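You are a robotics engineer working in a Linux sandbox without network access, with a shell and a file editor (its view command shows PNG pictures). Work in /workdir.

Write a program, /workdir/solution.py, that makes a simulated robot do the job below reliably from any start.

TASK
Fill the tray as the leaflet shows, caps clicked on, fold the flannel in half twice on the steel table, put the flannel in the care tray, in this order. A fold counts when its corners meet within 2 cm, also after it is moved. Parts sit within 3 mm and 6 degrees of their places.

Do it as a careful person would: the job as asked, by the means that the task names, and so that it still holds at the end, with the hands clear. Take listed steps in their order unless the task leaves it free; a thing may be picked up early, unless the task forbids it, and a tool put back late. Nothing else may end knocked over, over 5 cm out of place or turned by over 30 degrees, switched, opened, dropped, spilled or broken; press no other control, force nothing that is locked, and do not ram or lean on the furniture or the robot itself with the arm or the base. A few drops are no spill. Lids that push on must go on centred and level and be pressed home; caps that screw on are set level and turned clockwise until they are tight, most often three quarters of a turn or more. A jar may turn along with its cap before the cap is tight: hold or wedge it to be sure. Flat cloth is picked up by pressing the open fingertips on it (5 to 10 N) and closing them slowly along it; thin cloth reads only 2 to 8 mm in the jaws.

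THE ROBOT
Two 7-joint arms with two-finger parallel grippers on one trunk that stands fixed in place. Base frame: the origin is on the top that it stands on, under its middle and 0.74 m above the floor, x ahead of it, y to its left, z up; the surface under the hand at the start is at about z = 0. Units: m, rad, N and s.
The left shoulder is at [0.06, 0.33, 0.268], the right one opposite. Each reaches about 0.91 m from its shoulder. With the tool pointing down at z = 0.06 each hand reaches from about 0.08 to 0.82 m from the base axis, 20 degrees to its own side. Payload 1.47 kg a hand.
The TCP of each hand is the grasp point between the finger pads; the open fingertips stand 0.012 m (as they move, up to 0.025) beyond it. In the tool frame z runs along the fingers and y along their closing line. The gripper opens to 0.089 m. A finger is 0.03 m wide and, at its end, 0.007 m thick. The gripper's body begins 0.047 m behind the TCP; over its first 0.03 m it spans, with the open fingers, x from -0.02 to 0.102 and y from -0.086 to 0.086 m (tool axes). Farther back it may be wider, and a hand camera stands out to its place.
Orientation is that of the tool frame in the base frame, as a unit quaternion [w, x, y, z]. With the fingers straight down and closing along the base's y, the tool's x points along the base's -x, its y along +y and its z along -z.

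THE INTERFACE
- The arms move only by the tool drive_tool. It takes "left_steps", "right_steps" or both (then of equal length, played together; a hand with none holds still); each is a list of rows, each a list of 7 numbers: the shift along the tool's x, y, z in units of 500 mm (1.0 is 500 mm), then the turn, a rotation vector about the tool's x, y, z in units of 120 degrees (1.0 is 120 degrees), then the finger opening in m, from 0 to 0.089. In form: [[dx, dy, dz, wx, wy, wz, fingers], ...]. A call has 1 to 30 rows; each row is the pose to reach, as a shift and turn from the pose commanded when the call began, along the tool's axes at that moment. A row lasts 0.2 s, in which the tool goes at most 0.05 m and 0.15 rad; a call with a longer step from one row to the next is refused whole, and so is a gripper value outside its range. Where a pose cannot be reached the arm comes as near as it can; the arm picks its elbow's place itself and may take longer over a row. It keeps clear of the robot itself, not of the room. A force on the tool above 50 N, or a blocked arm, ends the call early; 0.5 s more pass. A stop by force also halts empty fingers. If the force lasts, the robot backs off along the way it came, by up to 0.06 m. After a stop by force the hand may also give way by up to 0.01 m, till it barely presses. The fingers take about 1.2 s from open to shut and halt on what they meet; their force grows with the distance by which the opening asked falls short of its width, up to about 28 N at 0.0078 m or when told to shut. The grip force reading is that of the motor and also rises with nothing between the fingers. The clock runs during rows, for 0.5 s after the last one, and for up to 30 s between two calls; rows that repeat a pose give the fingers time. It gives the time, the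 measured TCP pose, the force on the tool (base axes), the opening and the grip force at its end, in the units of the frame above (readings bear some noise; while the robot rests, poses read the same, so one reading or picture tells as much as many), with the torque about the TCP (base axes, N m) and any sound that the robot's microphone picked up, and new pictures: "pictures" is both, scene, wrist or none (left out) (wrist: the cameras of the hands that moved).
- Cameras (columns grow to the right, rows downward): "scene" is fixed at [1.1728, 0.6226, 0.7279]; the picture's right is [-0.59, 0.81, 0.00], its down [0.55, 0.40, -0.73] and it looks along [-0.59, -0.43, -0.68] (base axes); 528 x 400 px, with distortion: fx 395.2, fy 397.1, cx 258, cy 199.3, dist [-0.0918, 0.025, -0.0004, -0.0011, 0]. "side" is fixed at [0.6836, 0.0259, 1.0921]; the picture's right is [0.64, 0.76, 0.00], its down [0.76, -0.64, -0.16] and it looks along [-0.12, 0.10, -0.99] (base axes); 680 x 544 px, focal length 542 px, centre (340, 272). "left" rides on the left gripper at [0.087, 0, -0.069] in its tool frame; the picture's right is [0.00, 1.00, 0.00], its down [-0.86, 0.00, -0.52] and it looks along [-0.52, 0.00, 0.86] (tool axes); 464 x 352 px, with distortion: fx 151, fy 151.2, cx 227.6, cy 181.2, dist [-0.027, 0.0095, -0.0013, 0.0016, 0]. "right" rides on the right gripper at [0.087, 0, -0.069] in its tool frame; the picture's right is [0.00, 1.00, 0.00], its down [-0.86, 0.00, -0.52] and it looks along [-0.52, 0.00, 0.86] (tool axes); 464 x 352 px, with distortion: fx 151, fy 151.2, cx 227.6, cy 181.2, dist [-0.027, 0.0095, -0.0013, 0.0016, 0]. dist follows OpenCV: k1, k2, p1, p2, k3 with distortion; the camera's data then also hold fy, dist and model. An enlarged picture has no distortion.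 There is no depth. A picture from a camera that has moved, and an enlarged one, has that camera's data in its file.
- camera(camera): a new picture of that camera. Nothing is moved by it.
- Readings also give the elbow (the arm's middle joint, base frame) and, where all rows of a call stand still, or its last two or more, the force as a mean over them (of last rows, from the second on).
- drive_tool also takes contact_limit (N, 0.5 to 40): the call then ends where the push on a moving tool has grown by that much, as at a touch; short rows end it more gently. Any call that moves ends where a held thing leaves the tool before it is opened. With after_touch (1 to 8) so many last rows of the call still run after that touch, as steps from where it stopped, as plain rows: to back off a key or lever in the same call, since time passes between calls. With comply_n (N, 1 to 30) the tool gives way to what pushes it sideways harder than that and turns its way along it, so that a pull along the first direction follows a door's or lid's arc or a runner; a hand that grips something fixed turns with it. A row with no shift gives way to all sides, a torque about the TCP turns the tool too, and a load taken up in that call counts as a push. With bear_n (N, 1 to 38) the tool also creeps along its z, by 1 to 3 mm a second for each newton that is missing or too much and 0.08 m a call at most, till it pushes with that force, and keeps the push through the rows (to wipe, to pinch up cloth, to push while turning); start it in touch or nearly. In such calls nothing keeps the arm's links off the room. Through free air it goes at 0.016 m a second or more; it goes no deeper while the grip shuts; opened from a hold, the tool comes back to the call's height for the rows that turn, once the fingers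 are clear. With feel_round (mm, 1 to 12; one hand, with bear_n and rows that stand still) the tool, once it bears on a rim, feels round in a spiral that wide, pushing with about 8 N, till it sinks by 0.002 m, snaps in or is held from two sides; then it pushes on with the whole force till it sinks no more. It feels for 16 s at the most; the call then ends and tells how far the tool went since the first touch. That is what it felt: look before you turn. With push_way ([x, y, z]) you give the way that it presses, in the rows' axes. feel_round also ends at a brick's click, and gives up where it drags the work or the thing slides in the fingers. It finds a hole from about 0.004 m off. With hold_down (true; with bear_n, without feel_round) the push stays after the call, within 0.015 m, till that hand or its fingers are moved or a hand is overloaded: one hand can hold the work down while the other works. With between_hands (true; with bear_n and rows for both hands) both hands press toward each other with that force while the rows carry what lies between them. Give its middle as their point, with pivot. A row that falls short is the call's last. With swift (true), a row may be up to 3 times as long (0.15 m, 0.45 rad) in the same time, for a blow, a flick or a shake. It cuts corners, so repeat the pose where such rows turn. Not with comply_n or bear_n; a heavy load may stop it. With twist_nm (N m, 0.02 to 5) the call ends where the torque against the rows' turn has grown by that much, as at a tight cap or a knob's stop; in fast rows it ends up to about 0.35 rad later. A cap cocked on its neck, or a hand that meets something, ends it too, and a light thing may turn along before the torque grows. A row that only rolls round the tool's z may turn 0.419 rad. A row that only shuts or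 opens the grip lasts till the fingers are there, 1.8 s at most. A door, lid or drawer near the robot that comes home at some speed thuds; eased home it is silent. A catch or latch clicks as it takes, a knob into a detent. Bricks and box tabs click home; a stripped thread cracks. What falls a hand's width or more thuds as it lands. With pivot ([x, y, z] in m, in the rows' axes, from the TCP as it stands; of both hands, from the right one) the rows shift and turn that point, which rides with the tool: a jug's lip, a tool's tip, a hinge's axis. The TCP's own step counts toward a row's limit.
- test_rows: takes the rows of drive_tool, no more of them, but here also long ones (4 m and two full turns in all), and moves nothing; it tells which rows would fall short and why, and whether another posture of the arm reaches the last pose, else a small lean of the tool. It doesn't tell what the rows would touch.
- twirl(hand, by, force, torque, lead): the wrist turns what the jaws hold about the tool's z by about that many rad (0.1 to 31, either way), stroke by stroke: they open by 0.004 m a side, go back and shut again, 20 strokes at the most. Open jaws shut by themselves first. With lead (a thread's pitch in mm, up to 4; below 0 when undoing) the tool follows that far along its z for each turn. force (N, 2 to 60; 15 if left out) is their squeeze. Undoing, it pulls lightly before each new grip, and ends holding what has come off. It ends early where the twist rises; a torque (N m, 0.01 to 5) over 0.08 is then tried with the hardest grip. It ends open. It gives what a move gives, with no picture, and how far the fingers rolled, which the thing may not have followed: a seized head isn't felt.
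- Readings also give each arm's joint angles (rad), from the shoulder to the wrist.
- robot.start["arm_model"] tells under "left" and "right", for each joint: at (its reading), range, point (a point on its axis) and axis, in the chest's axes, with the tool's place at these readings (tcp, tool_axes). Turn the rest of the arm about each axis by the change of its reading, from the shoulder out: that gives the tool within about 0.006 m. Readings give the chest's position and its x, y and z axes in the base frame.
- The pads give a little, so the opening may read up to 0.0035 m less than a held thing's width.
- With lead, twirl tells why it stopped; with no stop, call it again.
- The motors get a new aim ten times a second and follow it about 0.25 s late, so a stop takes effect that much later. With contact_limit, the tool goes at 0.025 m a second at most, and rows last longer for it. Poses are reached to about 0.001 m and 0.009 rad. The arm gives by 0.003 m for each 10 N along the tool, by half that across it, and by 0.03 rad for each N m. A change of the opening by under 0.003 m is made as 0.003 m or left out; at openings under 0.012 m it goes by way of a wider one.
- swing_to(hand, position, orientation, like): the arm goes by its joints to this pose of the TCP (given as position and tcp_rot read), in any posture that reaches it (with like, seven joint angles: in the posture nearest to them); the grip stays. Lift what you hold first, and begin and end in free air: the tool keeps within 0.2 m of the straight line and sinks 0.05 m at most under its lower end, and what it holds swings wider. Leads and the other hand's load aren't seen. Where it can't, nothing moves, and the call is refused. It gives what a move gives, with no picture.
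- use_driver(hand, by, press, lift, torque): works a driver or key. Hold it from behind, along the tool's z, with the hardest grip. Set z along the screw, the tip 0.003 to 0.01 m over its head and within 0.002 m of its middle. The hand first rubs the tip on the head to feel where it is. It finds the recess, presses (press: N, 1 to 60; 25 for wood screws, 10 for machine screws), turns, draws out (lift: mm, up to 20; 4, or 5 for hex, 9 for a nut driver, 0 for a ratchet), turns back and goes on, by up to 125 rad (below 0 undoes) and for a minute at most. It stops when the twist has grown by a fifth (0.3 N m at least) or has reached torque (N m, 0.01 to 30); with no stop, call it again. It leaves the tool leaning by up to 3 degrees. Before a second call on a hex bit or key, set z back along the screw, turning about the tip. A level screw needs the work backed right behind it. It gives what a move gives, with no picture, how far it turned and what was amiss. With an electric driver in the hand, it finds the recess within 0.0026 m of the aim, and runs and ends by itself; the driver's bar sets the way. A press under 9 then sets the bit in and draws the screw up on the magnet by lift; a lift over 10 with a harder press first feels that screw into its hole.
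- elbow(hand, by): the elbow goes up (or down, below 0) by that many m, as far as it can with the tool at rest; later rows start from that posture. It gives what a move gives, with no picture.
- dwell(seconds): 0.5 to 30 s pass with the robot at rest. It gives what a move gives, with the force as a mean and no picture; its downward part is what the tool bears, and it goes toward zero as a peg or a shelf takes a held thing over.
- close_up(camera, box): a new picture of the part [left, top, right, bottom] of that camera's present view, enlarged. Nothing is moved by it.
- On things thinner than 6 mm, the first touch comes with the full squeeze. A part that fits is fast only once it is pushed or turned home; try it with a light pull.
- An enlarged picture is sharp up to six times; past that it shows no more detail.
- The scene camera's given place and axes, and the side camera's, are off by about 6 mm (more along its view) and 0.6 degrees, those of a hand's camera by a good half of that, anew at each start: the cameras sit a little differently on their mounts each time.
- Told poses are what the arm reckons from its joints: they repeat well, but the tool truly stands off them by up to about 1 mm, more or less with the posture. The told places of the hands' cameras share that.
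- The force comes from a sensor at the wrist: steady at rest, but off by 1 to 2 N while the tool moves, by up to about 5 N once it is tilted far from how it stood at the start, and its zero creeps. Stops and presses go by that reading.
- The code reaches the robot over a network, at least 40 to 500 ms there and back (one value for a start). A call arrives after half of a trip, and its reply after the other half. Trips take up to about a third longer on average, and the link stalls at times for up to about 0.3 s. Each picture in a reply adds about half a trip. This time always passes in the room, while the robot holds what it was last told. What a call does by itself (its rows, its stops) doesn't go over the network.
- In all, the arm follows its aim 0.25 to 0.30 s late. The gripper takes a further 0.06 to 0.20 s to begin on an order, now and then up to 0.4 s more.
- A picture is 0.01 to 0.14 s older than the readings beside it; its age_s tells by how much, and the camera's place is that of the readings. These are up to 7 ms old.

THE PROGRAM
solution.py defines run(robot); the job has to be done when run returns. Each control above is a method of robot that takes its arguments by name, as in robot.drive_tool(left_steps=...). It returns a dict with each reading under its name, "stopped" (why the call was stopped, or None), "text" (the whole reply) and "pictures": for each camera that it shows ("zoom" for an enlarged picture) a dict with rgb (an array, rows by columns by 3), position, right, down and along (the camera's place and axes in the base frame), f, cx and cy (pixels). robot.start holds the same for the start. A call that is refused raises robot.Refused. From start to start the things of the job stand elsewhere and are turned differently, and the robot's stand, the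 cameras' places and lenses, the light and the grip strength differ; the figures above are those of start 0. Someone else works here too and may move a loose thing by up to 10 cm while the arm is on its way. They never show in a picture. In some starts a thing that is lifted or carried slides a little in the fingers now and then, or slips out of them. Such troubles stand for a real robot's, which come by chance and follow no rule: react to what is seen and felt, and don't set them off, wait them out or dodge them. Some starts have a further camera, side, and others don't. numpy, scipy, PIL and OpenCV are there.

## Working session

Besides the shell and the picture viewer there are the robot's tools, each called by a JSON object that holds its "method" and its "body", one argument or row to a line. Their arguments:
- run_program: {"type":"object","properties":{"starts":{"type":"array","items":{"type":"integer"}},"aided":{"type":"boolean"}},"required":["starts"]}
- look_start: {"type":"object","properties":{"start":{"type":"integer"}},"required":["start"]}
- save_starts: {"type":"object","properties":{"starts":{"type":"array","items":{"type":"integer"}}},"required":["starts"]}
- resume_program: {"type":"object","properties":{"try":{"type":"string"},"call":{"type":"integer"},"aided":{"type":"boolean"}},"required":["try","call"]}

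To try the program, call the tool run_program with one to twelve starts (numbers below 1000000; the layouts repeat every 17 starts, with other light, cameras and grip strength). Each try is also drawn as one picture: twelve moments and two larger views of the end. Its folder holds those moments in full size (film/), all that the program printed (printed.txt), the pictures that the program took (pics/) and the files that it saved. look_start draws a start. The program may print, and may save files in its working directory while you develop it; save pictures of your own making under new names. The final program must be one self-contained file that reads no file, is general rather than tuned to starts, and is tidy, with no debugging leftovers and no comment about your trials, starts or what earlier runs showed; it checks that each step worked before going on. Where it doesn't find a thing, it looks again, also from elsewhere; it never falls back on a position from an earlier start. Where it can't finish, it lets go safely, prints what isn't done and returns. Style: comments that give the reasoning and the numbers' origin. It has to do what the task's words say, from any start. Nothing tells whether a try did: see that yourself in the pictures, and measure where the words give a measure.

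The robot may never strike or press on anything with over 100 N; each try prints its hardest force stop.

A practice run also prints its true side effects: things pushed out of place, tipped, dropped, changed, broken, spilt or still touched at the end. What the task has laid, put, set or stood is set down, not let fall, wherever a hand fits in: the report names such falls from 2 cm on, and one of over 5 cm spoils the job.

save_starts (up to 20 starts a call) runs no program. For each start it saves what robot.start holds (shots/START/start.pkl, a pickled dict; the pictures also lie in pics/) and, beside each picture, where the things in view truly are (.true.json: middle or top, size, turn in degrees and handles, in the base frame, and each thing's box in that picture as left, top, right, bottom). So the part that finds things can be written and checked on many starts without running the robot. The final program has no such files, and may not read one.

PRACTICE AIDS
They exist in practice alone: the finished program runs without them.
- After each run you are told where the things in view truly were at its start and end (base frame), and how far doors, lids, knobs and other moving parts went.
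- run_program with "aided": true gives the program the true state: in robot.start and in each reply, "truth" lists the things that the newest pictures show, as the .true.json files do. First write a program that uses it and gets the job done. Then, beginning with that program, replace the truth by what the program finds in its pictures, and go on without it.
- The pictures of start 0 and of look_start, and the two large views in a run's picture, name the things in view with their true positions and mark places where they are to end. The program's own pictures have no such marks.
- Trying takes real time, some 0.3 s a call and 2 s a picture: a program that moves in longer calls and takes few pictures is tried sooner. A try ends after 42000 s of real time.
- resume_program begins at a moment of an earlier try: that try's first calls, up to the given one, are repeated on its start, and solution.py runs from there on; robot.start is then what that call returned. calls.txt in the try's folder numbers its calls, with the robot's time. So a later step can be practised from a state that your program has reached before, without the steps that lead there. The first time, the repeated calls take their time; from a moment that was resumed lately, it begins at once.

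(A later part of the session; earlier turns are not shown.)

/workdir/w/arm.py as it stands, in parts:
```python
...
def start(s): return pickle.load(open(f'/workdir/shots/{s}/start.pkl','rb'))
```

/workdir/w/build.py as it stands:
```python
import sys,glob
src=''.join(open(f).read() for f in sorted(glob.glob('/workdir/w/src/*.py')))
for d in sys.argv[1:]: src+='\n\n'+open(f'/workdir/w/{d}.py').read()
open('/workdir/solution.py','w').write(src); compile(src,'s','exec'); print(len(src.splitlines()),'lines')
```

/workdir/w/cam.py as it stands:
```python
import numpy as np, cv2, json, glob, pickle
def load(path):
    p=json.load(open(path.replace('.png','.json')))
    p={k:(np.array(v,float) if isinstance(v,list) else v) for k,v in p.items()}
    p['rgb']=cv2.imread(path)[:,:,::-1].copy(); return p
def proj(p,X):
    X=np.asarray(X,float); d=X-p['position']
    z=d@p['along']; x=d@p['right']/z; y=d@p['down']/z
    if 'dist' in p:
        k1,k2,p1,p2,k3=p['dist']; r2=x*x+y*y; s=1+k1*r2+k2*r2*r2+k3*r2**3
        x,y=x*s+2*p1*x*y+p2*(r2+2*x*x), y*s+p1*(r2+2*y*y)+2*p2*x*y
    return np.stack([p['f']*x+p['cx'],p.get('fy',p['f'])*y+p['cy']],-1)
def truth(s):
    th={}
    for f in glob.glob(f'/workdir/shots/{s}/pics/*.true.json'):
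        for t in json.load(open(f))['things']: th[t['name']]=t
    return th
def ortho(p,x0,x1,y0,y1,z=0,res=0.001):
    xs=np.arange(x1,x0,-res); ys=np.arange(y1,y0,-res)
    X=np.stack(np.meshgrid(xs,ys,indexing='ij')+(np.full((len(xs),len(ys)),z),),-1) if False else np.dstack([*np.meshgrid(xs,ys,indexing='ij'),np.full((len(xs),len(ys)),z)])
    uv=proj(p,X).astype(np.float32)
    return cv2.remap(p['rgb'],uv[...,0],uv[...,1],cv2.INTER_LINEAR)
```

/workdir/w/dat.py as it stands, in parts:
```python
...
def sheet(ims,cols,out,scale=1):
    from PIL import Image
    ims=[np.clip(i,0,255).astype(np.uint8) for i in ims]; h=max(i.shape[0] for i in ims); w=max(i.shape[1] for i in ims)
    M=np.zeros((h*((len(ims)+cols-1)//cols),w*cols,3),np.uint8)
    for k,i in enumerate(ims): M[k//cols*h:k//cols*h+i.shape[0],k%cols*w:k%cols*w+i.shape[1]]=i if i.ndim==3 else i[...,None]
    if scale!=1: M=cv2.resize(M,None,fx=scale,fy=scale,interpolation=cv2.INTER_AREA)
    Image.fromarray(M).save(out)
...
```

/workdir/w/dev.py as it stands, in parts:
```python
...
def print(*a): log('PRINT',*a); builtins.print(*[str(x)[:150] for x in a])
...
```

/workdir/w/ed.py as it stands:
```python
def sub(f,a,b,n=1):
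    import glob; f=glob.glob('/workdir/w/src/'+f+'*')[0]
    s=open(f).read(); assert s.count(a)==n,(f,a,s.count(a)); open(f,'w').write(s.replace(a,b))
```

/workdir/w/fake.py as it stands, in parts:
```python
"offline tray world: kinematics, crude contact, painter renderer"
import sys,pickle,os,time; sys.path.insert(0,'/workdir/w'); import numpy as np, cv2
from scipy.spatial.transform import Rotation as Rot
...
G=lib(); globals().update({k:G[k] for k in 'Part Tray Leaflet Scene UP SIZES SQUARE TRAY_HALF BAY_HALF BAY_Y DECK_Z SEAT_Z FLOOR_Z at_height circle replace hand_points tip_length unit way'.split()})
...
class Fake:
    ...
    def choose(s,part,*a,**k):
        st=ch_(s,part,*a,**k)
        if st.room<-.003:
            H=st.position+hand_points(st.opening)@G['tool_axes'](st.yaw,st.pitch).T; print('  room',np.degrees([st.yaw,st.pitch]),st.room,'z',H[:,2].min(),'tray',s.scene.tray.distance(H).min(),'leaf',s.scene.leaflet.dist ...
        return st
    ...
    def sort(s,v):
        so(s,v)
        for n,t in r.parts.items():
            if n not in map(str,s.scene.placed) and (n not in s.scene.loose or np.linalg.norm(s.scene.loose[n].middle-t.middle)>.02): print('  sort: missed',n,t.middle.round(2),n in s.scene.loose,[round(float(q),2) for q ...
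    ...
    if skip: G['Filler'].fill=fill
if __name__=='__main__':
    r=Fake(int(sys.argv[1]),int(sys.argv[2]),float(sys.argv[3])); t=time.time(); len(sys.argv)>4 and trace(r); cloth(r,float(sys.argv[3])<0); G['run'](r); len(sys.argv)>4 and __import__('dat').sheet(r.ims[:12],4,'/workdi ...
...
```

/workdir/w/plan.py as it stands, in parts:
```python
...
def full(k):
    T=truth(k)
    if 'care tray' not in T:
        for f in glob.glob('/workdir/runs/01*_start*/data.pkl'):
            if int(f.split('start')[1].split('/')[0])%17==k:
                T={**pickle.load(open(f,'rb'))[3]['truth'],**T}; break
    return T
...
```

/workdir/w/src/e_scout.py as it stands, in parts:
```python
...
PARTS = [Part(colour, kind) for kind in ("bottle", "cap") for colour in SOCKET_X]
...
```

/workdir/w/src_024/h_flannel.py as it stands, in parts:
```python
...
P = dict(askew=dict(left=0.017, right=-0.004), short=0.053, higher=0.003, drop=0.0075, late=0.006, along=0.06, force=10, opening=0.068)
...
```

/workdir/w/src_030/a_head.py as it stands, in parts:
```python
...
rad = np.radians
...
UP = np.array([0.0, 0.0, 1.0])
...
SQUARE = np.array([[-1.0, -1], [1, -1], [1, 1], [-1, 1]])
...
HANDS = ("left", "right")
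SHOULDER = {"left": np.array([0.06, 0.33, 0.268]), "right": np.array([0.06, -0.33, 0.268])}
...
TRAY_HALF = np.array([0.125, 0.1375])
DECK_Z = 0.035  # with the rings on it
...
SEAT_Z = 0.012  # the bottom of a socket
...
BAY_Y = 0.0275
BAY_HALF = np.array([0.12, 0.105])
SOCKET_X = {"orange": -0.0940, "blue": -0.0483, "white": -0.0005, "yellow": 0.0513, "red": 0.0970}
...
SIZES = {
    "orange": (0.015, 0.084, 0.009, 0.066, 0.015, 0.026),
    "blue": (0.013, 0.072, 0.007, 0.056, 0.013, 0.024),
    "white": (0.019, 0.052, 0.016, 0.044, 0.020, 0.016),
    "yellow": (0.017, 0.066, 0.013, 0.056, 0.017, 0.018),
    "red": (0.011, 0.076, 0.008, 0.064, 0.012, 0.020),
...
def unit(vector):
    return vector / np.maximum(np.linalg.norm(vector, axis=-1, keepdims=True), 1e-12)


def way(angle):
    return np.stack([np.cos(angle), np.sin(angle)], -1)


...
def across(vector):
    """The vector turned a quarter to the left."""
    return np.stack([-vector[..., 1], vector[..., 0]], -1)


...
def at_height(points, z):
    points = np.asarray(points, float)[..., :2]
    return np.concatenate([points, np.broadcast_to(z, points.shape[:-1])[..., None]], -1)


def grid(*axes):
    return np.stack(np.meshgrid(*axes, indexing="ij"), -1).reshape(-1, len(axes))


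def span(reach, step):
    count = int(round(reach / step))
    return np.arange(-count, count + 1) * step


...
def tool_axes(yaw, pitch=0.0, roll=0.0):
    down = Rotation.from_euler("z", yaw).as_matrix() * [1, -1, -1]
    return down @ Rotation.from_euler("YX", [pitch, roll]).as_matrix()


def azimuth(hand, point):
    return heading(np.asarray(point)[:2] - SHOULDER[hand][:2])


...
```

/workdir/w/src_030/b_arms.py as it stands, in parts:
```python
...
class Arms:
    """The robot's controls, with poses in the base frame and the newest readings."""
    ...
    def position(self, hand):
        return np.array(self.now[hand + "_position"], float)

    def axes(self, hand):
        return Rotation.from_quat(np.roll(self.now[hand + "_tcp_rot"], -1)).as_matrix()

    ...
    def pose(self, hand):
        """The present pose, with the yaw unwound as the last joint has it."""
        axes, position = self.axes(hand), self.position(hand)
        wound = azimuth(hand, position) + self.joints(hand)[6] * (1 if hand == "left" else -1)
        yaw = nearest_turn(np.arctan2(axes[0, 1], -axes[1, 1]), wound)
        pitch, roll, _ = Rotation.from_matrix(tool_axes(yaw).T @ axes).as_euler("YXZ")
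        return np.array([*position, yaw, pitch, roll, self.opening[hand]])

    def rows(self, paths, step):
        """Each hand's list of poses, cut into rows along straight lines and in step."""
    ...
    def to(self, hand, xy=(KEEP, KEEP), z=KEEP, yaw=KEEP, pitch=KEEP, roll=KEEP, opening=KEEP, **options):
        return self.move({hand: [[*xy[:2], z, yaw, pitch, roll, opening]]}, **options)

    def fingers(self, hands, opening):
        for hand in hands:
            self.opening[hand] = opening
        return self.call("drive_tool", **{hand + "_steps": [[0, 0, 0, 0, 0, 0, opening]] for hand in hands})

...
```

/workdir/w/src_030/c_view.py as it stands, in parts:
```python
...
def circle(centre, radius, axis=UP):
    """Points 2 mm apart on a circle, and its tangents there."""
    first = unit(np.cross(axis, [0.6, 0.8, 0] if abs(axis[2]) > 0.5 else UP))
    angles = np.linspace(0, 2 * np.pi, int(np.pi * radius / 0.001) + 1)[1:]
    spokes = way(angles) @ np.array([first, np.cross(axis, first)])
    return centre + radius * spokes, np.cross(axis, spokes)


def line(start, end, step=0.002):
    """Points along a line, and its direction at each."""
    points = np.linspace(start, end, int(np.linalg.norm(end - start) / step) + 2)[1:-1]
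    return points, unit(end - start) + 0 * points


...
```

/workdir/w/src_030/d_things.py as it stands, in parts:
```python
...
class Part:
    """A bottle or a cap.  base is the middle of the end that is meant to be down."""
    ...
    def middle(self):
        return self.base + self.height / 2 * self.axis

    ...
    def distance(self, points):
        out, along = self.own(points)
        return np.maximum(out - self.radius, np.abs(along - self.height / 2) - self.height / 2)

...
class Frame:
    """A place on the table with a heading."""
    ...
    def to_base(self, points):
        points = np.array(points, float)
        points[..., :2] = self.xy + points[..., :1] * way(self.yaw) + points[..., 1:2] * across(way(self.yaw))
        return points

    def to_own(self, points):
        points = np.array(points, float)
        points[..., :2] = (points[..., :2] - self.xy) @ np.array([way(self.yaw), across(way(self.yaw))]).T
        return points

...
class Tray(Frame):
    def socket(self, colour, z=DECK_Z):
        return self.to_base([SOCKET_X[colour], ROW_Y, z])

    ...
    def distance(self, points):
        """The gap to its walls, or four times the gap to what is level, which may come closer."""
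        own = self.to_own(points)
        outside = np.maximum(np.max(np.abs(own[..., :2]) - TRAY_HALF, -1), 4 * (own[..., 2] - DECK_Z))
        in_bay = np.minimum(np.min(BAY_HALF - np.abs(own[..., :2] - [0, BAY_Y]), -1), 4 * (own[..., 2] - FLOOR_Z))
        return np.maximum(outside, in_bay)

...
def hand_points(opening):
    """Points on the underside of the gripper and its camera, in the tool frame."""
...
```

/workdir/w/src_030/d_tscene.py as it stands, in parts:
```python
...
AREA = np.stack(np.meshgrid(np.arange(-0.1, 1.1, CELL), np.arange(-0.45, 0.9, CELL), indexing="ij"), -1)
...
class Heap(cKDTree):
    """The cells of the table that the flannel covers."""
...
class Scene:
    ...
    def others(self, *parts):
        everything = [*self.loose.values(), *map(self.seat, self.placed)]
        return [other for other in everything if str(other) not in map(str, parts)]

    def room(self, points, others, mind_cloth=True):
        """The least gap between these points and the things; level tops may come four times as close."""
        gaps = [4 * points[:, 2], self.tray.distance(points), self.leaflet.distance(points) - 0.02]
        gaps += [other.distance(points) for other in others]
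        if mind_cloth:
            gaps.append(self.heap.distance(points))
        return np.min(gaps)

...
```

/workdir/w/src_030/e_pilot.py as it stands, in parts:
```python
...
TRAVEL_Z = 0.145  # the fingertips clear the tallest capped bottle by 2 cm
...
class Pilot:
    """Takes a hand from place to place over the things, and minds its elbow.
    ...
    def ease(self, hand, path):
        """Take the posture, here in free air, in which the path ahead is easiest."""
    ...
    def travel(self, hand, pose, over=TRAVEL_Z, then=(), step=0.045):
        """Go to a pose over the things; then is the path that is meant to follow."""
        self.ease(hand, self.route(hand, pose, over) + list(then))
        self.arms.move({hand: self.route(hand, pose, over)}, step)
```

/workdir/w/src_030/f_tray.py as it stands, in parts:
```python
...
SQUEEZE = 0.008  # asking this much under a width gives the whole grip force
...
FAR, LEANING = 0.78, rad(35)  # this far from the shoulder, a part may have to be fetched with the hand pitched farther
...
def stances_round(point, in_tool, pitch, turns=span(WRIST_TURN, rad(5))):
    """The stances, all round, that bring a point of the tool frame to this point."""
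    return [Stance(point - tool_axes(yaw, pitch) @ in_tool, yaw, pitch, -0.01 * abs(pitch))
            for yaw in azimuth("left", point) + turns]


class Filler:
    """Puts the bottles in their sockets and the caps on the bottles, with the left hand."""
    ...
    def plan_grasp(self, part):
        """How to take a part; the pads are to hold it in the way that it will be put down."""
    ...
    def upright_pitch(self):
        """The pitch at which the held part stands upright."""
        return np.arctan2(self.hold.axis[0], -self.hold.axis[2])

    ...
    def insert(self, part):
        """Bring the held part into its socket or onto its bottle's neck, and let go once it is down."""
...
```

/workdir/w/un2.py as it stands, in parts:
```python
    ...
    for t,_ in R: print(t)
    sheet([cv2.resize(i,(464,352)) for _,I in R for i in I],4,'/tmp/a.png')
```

```bash
cd /workdir/w; python3 - <<'E'
from ed import sub
sub('f_tray','''    def carry(self, stance, rise):
        """Take the held part to this height over a stance, slowly and no higher than the things on the way ask."""
''','''    def detour(self, start, goal):
        """The corners of the way on which a part would do least harm by falling; one that falls far rolls off the table."""
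        scene, tray = self.scene, self.scene.tray
        turns = [start, *tray.to_base(grid(span(0.3, 0.05), span(0.25, 0.05)))]
        ways = np.array([[start, turn, last, goal] for turn in turns for last in (goal, goal + 0.1 * across(way(tray.yaw)))])
        points = np.linspace(ways[:, :-1], ways[:, 1:], 31)[1::2]
        tops = [(tray, DECK_Z), (scene.heap, 0.06), *((other, other.middle[2] + other.height / 2) for other in scene.others())]
        # It has to be up from 7 cm before a thing on.
        height = np.max([top + 0.015 - np.maximum(thing.distance(at_height(points, top - 0.005)) - 0.07, 0) for thing, top in tops], 0)
        # The bay's walls would catch it.
        harm = np.maximum(height, 0.036) ** 2 * np.where(np.all(np.abs(tray.to_own(points) - [0, BAY_Y]) < BAY_HALF, -1), 0.2, 1)
        # No corner is near the leaflet, the table's edge, the other arm or the ends of this one's reach.
        corners = ways[:, 1:3]
        left, right = (np.linalg.norm(corners - SHOULDER[hand][:2], axis=-1) for hand in HANDS)
        free = ((scene.leaflet.to_own(corners)[..., 1] < -0.15) & (scene.table.to_own(corners)[..., 1] > 0.1)
                & (np.abs(left - 0.5) < 0.2) & (right > 0.36) | (corners == ways[:, ::3]).all(-1))
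        costs = np.sum(harm.mean(0) * np.linalg.norm(np.diff(ways, axis=1), axis=-1), 1)
        return ways[np.argmin(costs + ~free.all(1))]

    def carry(self, stance, rise):
        """Take the held part to this height over a stance, slowly and no higher than the things on the way ask."""
''')
E
python3 build.py; cat > cy.py <<'E'
"carry paths over all layouts, without pictures"
import sys; sys.path.insert(0,'/workdir/w')
from fake import *
globals().update({k:v for k,v in G.items() if not k.startswith('__')})
from multiprocessing import Pool
def job(k):
    r=Fake(k); arms=Arms(r); sc=r.w; sc.table=Frame(r.edge*way(rad(135)),rad(45)); 
    cells=AREA.reshape(-1,2); hull=cv2.convexHull(r.heap[:,:2].astype(np.float32)); sc.heap=Heap(cells[[np.linalg.norm(c-r.heap[:,:2].mean(0))<.2 and cv2.pointPolygonTest(hull,tuple(map(float,c)),False)>0 for c in cells]])
    sc.loose=dict(r.parts); pilot=Pilot(arms,sc); f=Filler(arms,None,sc,pilot,None)
    im=np.full((400,600,3),255,np.uint8); P=lambda q:tuple((sc.table.to_own(q[:2])*[600,-600]+[0,390]).astype(int).tolist())
    cv2.line(im,(0,390),(600,390),(0,0,0))
    for h,y in((TRAY_HALF,0),(BAY_HALF,BAY_Y)): cv2.polylines(im,[np.array([P(q) for q in sc.tray.to_base(SQUARE*h+[0,y])])],1,(0,140,0),1)
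    cv2.line(im,P(sc.leaflet.to_base([-.21,0])),P(sc.leaflet.to_base([.21,0])),(200,0,200),2)
    for q in sc.heap.data: cv2.circle(im,P(q),1,(150,220,220),-1)
    for p in sc.loose.values(): cv2.circle(im,P(p.base),int(p.radius*600),(0,0,0),2 if p.kind=='bottle' else 1)
    outward=way(sc.tray.yaw)@way(azimuth('left',sc.tray.socket('white'))); risk=[]; mv=arms.move; t0=time.process_time()
    for part in sorted(PARTS,key=lambda p:(p.kind,outward*SOCKET_X[p.colour])):
        p=sc.loose[str(part)]; st=f.plan_grasp(p); pilot.travel('left',st.pose(.08*UP,st.opening),then=[st.pose()]); arms.move({'left':[st.pose()]}); arms.fingers(['left'],2*p.radius-SQUEEZE); ax=arms.axes('left')
        f.hold=replace(p,base=(p.base-arms.position('left'))@ax*[1,0,1],axis=unit(p.axis@ax*[1,0,1])); del sc.loose[str(p)]
        seat=sc.seat(part); b=Part(part.colour,'bottle'); depth=DECK_Z-SEAT_Z if part.kind=='bottle' else b.height-SIZES[part.colour][3]
        st=f.choose(seat,stances_round(seat.base,f.hold.base,f.upright_pitch()),[2*part.radius+.01],[b],mind_cloth=False); rec=[]
        def move(paths,step=.045,**o): rec.extend(arms.rows(paths,step)['left']); return mv(paths,step,**o)
        arms.move=move; f.carry(st,depth+.02); arms.move=mv
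        B=np.array([q[:3]+tool_axes(*q[3:6])@f.hold.base for q in rec]); bay=np.all(np.abs(sc.tray.to_own(B[:,:2])-[0,BAY_Y])<BAY_HALF,-1)
        gap=min(sc.room(q[:3]+hand_points(2*p.radius)@tool_axes(*q[3:6]).T,sc.others()) for q in rec[3:-1])
        for q,w,ins in zip(B,B[1:],bay): cv2.line(im,P(q),P(w),(255,0,0) if q[2]>.07 else (255,160,0) if q[2]>.042 else (0,0,255),1)
        risk.append((part.kind=='cap',len(B),np.sum((B[:,2]>.07)&~bay),np.sum((B[:,2]<=.07)&(B[:,2]>.042)&~bay),gap*1e3))
        arms.to('left',st.position,st.position[2]); arms.fingers(['left'],st.opening); arms.to('left',z=.155); f.hold=None; sc.placed.append(part)
    cv2.putText(im,str(k),(5,30),0,1,(0,0,0),2); return im,risk,time.process_time()-t0
if __name__=='__main__':
    R=Pool(2).map(job,range(17)); __import__('dat').sheet([r[0] for r in R],5,'/tmp/a.png',.66); A=np.concatenate([r[1] for r in R])
    for c in(0,1): print('cap' if c else 'bottle','rows, high outside, middling outside',A[A[:,0]==c,1:4].mean(0).round(1),'max rows',A[A[:,0]==c,1].max(),'least gap',np.sort(A[A[:,0]==c,4])[:5].round())
    print('cpu',np.mean([r[2] for r in R]))
E
python3 cy.py
```

```text
2202 lines
   BUMP held 16
   BUMP held 53
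   BUMP held 63
   BUMP held 88
   BUMP held 100
   BUMP held 112
   LIMIT left [ 0.4 -0.4 -0.4  2.2 -0.1  1.3 -3.1] 2 [0.44 0.37 0.3 ] [0.44 0.37 0.3 ] [ 0. -0. -1.] ['worker', 'mapstar', 'job', 'travel', 'move']
   BUMP held 11
   BUMP held 25
   BUMP held 76
   BUMP held 113
   BUMP held 12
   BUMP held 33
   BUMP held 43
   BUMP held 53
   BUMP held 78
   BUMP held 105
   BUMP held 13
   BUMP held 34
   BUMP held 44
   BUMP held 65
   BUMP held 80
   BUMP held 105
   BUMP held 13
   BUMP held 30
   BUMP held 40
   BUMP held 52
   BUMP held 104
   BUMP held 14
   BUMP held 28
   BUMP held 38
   BUMP held 50
   BUMP held 95
   BUMP held 116
   BUMP held 16
   BUMP held 83
   BUMP held 95
   BUMP held 14
   BUMP held 46
   BUMP held 58
   BUMP held 95
   BUMP held 108
bottle rows, high outside, middling outside [16.6  2.4  8.1] max rows 30.0 least gap [12. 12. 12. 12. 12.]
cap rows, high outside, middling outside [19.6 10.4  2.2] max rows 30.0 least gap [13. 14. 14. 15. 16.]
cpu 5.957758700117647
```

View /tmp/a.png

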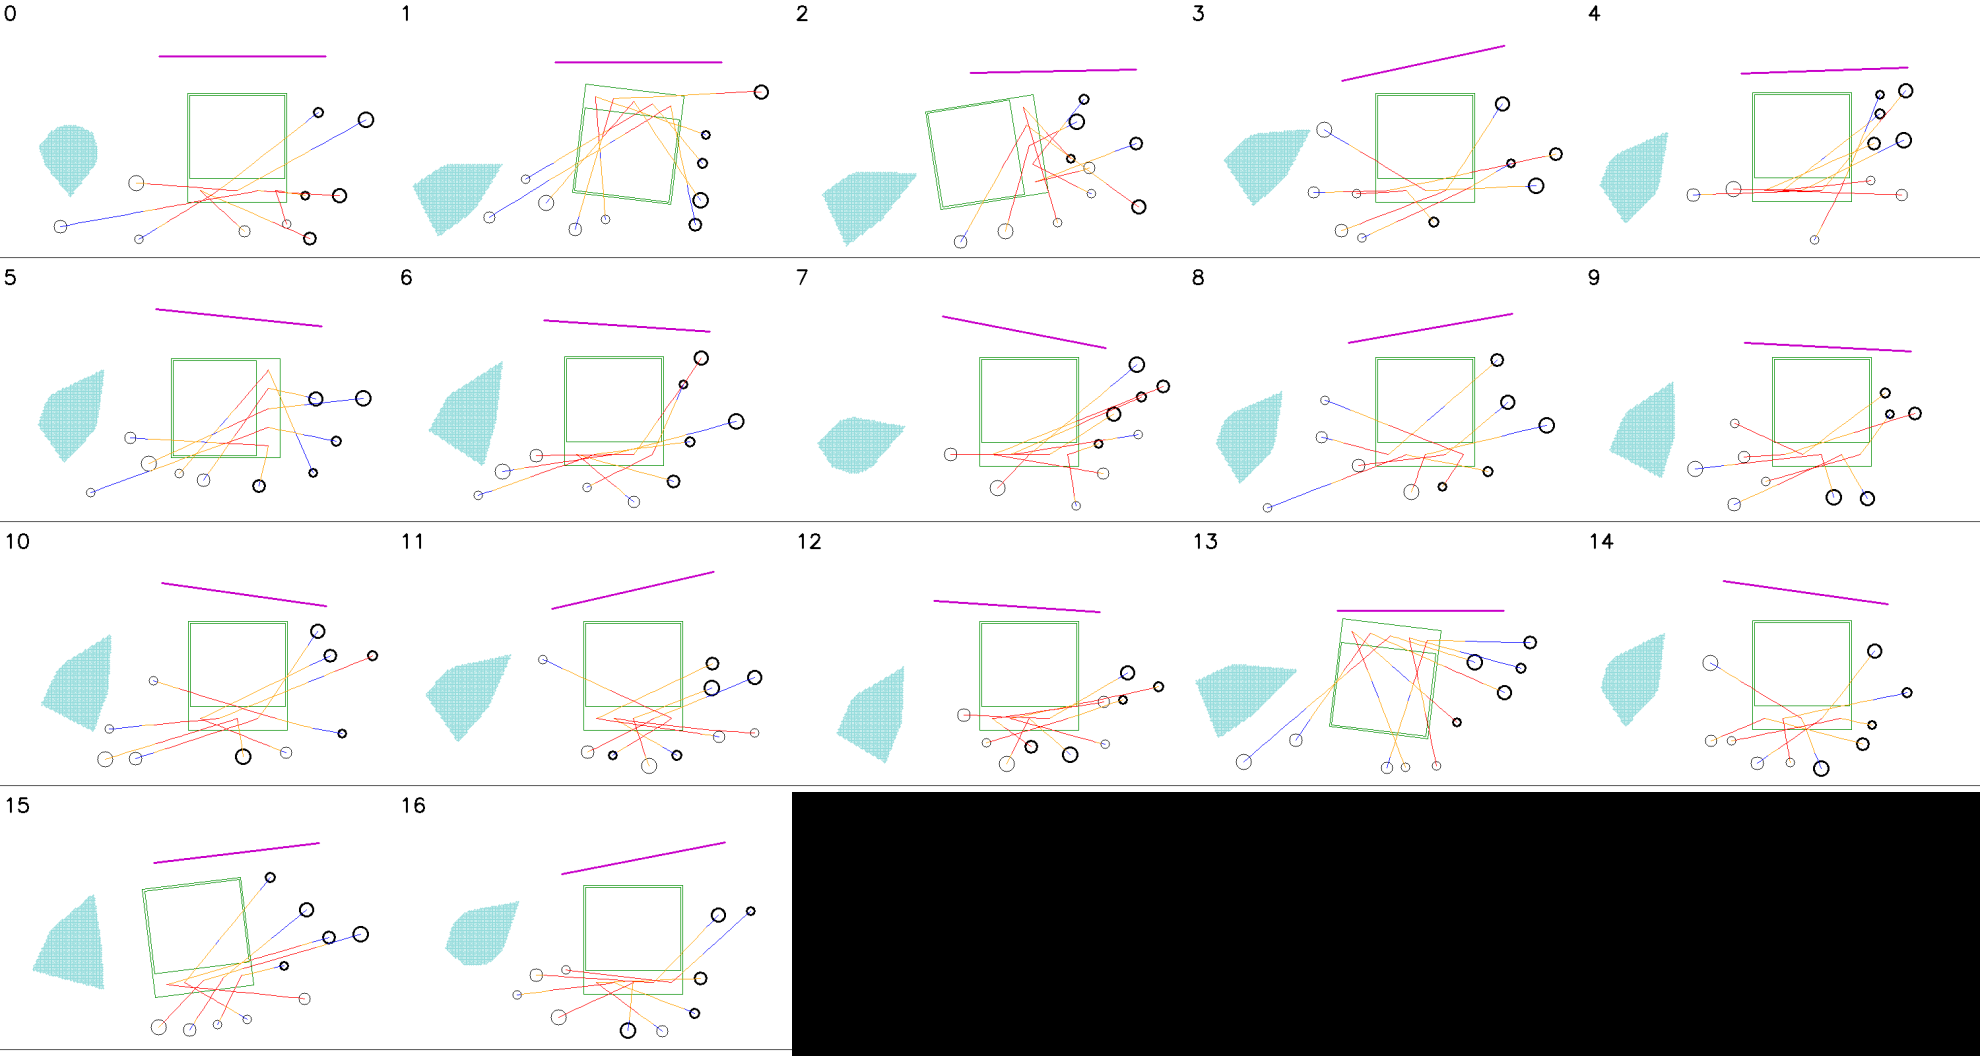

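```bash
cd /workdir/w; python3 - <<'E'
from ed import sub
sub('f_tray','''        arms, goal, pitch = self.arms, stance.pose(rise * UP), self.arms.pose("left")[4]
        if abs(stance.pitch - pitch) > rad(10) or max(pitch, stance.pitch) > LEANING:
            return self.pilot.travel("left", goal, TRAVEL_Z + 0.03, [stance.pose()], step=0.03)
        self.pilot.ease("left", self.pilot.route("left", goal, 0) + [stance.pose()])
        path = arms.rows({"left": self.pilot.route("left", goal, 0)}, 0.01)["left"]
''','''        arms, start, goal = self.arms, self.arms.pose("left"), np.array(stance.pose(rise * UP))
        if abs(goal[4] - start[4]) > rad(10) or max(start[4], goal[4]) > LEANING:
            return self.pilot.travel("left", goal, TRAVEL_Z + 0.03, [stance.pose()], step=0.03)
        corners = self.detour(start[:2], goal[:2])
        gone = np.cumsum(np.r_[0, np.linalg.norm(np.diff(corners, axis=0), axis=1) + 1e-6])
        route = np.c_[corners, start[2:] + np.outer(gone / gone[-1], (goal - start)[2:])]
        self.pilot.ease("left", [*route, stance.pose()])
        path = arms.rows({"left": route}, 0.01)["left"]
''')
E
python3 build.py; python3 cy.py | grep -v "BUMP held"
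```

```text
2205 lines
   LIMIT left [ 0.4 -0.4 -0.4  2.2 -0.1  1.3 -3.1] 2 [0.44 0.37 0.3 ] [0.44 0.37 0.3 ] [ 0. -0. -1.] ['worker', 'mapstar', 'job', 'travel', 'move']
   LIMIT left [-0.   0.3  0.1  2.2  0.   0.1 -0.1] 24 [0.83 0.4  0.06] [0.65 0.3  0.12] [ 0.5 -0.  -0.9] ['mapstar', 'job', 'carry', 'move', 'move']
   LIMIT left [ 2.8 -0.3 -3.3  2.4 -1.9 -0.5  1. ] 30 [0.48 0.35 0.12] [0.48 0.35 0.07] [ 0.4 -0.3 -0.9] ['worker', 'mapstar', 'job', 'to', 'move']
   LIMIT left [ 0.6 -0.1 -0.8  2.  -0.1  1.2 -3.3] 2 [0.5  0.42 0.26] [0.5  0.42 0.26] [-0. -0. -1.] ['worker', 'mapstar', 'job', 'travel', 'move']
bottle rows, high outside, middling outside [17.6  1.5  7. ] max rows 34.0 least gap [12. 12. 12. 12. 12.]
cap rows, high outside, middling outside [22.1  6.4  3.4] max rows 42.0 least gap [14. 15. 15. 15. 15.]
cpu 5.858203524941177
```

View /tmp/a.png

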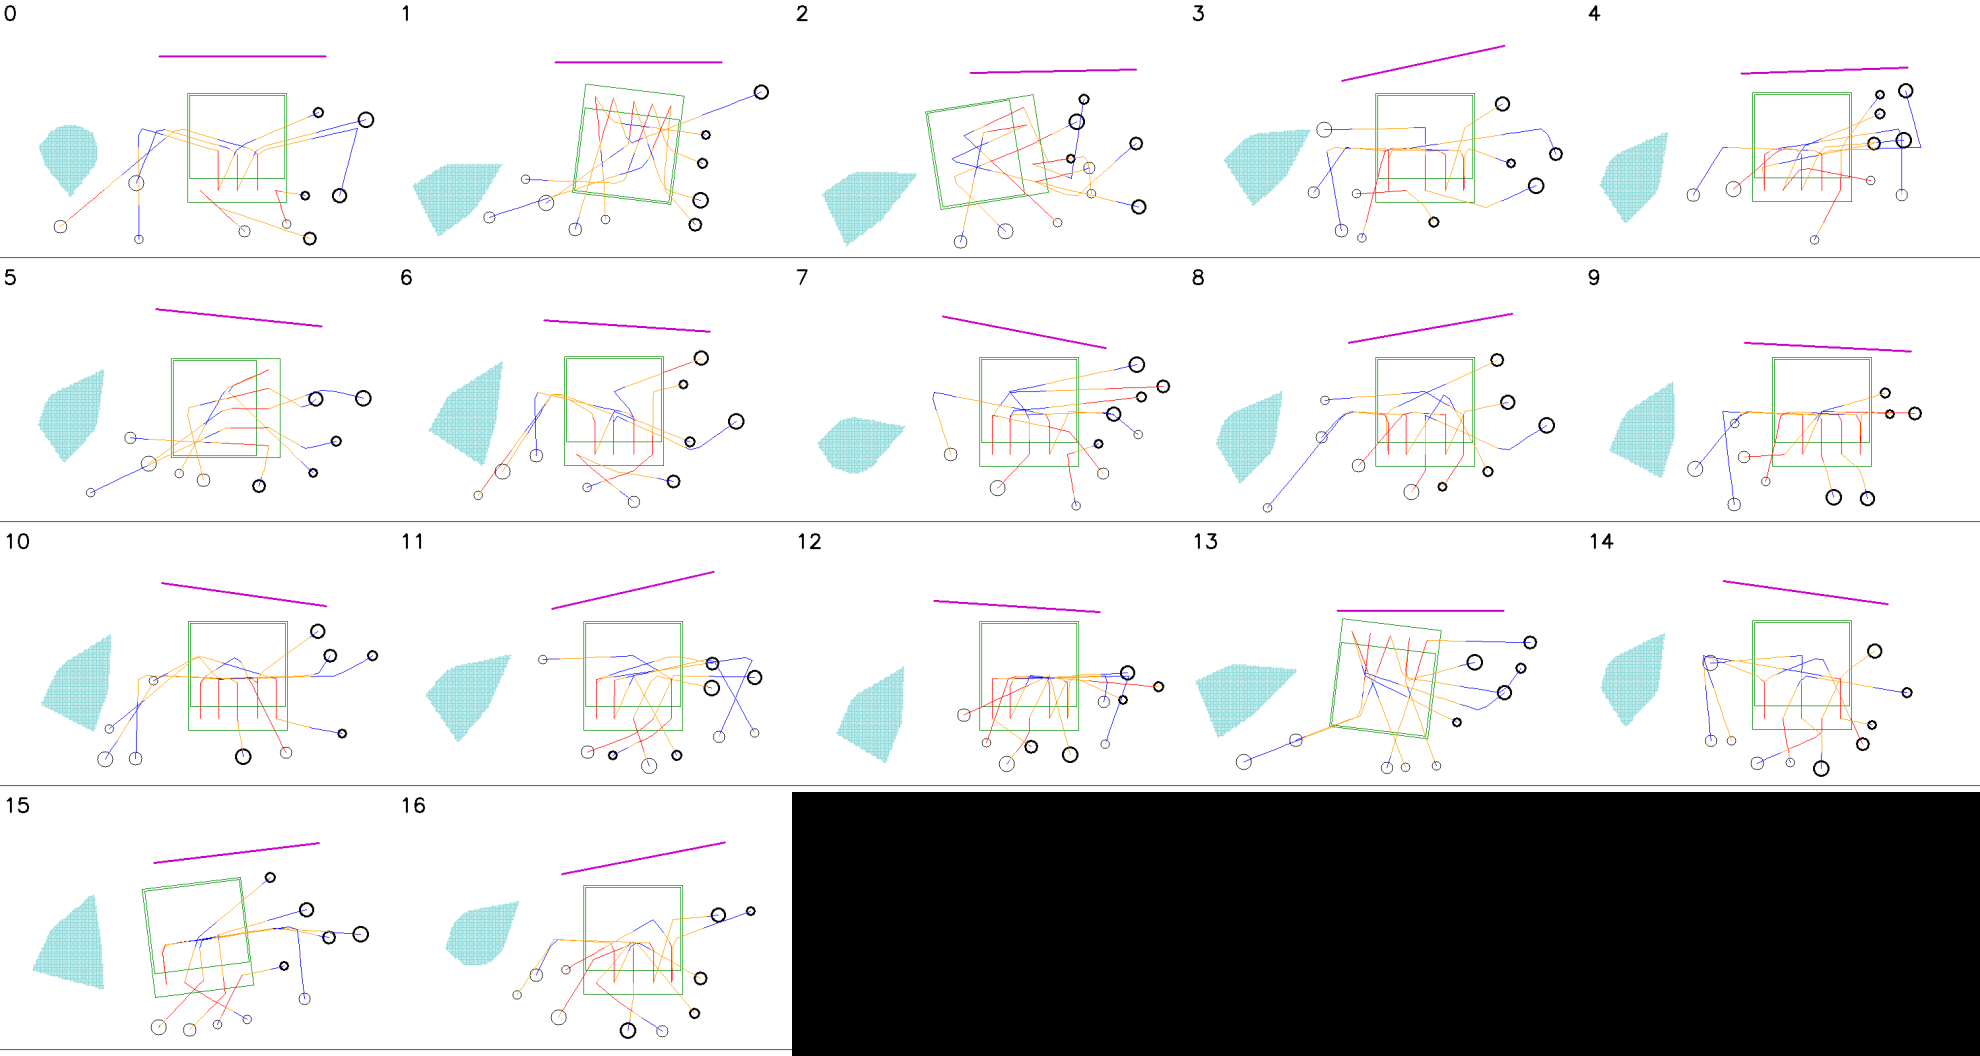

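```bash
cd /workdir/w; ls src; wc -l src/*; diff -r src src_030; cat cy.py
```

```text
a_head.py
b_arms.py
c_view.py
d_things.py
d_tscene.py
e_pilot.py
e_scout.py
f_tray.py
g_shape.py
h_flannel.py
z_run.py
   139 src/a_head.py
   142 src/b_arms.py
   209 src/c_view.py
   202 src/d_things.py
   148 src/d_tscene.py
    94 src/e_pilot.py
   168 src/e_scout.py
   437 src/f_tray.py
   124 src/g_shape.py
   513 src/h_flannel.py
    29 src/z_run.py
  2205 total
diff -r src/f_tray.py src_030/f_tray.py
241,259d240
<     def detour(self, start, goal):
<         """The corners of the way on which a part would do least harm by falling; one that falls far rolls off the table."""
<         scene, tray = self.scene, self.scene.tray
<         turns = [start, *tray.to_base(grid(span(0.3, 0.05), span(0.25, 0.05)))]
<         ways = np.array([[start, turn, last, goal] for turn in turns for last in (goal, goal + 0.1 * across(way(tray.yaw)))])
<         points = np.linspace(ways[:, :-1], ways[:, 1:], 31)[1::2]
<         tops = [(tray, DECK_Z), (scene.heap, 0.06), *((other, other.middle[2] + other.height / 2) for other in scene.others())]
<         # It has to be up from 7 cm before a thing on.
<         height = np.max([top + 0.015 - np.maximum(thing.distance(at_height(points, top - 0.005)) - 0.07, 0) for thing, top in tops], 0)
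<         # The bay's walls would catch it.
<         harm = np.maximum(height, 0.036) ** 2 * np.where(np.all(np.abs(tray.to_own(points) - [0, BAY_Y]) < BAY_HALF, -1), 0.2, 1)
<         # No corner is near the leaflet, the table's edge, the other arm or the ends of this one's reach.
<         corners = ways[:, 1:3]
<         left, right = (np.linalg.norm(corners - SHOULDER[hand][:2], axis=-1) for hand in HANDS)
<         free = ((scene.leaflet.to_own(corners)[..., 1] < -0.15) & (scene.table.to_own(corners)[..., 1] > 0.1)
<                 & (np.abs(left - 0.5) < 0.2) & (right > 0.36) | (corners == ways[:, ::3]).all(-1))
<         costs = np.sum(harm.mean(0) * np.linalg.norm(np.diff(ways, axis=1), axis=-1), 1)
<         return ways[np.argmin(costs + ~free.all(1))]
< 
264,265c245,246
<         arms, start, goal = self.arms, self.arms.pose("left"), np.array(stance.pose(rise * UP))
<         if abs(goal[4] - start[4]) > rad(10) or max(start[4], goal[4]) > LEANING:
---
>         arms, goal, pitch = self.arms, stance.pose(rise * UP), self.arms.pose("left")[4]
>         if abs(stance.pitch - pitch) > rad(10) or max(pitch, stance.pitch) > LEANING:
267,271c248,249
<         corners = self.detour(start[:2], goal[:2])
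<         gone = np.cumsum(np.r_[0, np.linalg.norm(np.diff(corners, axis=0), axis=1) + 1e-6])
<         route = np.c_[corners, start[2:] + np.outer(gone / gone[-1], (goal - start)[2:])]
<         self.pilot.ease("left", [*route, stance.pose()])
<         path = arms.rows({"left": route}, 0.01)["left"]
---
>         self.pilot.ease("left", self.pilot.route("left", goal, 0) + [stance.pose()])
>         path = arms.rows({"left": self.pilot.route("left", goal, 0)}, 0.01)["left"]
"carry paths over all layouts, without pictures"
import sys; sys.path.insert(0,'/workdir/w')
from fake import *
globals().update({k:v for k,v in G.items() if not k.startswith('__')})
from multiprocessing import Pool
def job(k):
    r=Fake(k); arms=Arms(r); sc=r.w; sc.table=Frame(r.edge*way(rad(135)),rad(45)); 
    cells=AREA.reshape(-1,2); hull=cv2.convexHull(r.heap[:,:2].astype(np.float32)); sc.heap=Heap(cells[[np.linalg.norm(c-r.heap[:,:2].mean(0))<.2 and cv2.pointPolygonTest(hull,tuple(map(float,c)),False)>0 for c in cells]])
    sc.loose=dict(r.parts); pilot=Pilot(arms,sc); f=Filler(arms,None,sc,pilot,None)
    im=np.full((400,600,3),255,np.uint8); P=lambda q:tuple((sc.table.to_own(q[:2])*[600,-600]+[0,390]).astype(int).tolist())
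    cv2.line(im,(0,390),(600,390),(0,0,0))
    for h,y in((TRAY_HALF,0),(BAY_HALF,BAY_Y)): cv2.polylines(im,[np.array([P(q) for q in sc.tray.to_base(SQUARE*h+[0,y])])],1,(0,140,0),1)
    cv2.line(im,P(sc.leaflet.to_base([-.21,0])),P(sc.leaflet.to_base([.21,0])),(200,0,200),2)
    for q in sc.heap.data: cv2.circle(im,P(q),1,(150,220,220),-1)
    for p in sc.loose.values(): cv2.circle(im,P(p.base),int(p.radius*600),(0,0,0),2 if p.kind=='bottle' else 1)
    outward=way(sc.tray.yaw)@way(azimuth('left',sc.tray.socket('white'))); risk=[]; mv=arms.move; t0=time.process_time()
    for part in sorted(PARTS,key=lambda p:(p.kind,outward*SOCKET_X[p.colour])):
        p=sc.loose[str(part)]; st=f.plan_grasp(p); pilot.travel('left',st.pose(.08*UP,st.opening),then=[st.pose()]); arms.move({'left':[st.pose()]}); arms.fingers(['left'],2*p.radius-SQUEEZE); ax=arms.axes('left')
        f.hold=replace(p,base=(p.base-arms.position('left'))@ax*[1,0,1],axis=unit(p.axis@ax*[1,0,1])); del sc.loose[str(p)]
        seat=sc.seat(part); b=Part(part.colour,'bottle'); depth=DECK_Z-SEAT_Z if part.kind=='bottle' else b.height-SIZES[part.colour][3]
        st=f.choose(seat,stances_round(seat.base,f.hold.base,f.upright_pitch()),[2*part.radius+.01],[b],mind_cloth=False); rec=[]
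        def move(paths,step=.045,**o): rec.extend(arms.rows(paths,step)['left']); return mv(paths,step,**o)
        arms.move=move; f.carry(st,depth+.02); arms.move=mv
        B=np.array([q[:3]+tool_axes(*q[3:6])@f.hold.base for q in rec]); bay=np.all(np.abs(sc.tray.to_own(B[:,:2])-[0,BAY_Y])<BAY_HALF,-1)
        gap=min(sc.room(q[:3]+hand_points(2*p.radius)@tool_axes(*q[3:6]).T,sc.others()) for q in rec[3:-1])
        for q,w,ins in zip(B,B[1:],bay): cv2.line(im,P(q),P(w),(255,0,0) if q[2]>.07 else (255,160,0) if q[2]>.042 else (0,0,255),1)
        risk.append((part.kind=='cap',len(B),np.sum((B[:,2]>.07)&~bay),np.sum((B[:,2]<=.07)&(B[:,2]>.042)&~bay),gap*1e3))
        arms.to('left',st.position,st.position[2]); arms.fingers(['left'],st.opening); arms.to('left',z=.155); f.hold=None; sc.placed.append(part)
    cv2.putText(im,str(k),(5,30),0,1,(0,0,0),2); return im,risk,time.process_time()-t0
if __name__=='__main__':
    R=Pool(2).map(job,range(17)); __import__('dat').sheet([r[0] for r in R],5,'/tmp/a.png',.66); A=np.concatenate([r[1] for r in R])
    for c in(0,1): print('cap' if c else 'bottle','rows, high outside, middling outside',A[A[:,0]==c,1:4].mean(0).round(1),'max rows',A[A[:,0]==c,1].max(),'least gap',np.sort(A[A[:,0]==c,4])[:5].round())
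    print('cpu',np.mean([r[2] for r in R]))
```

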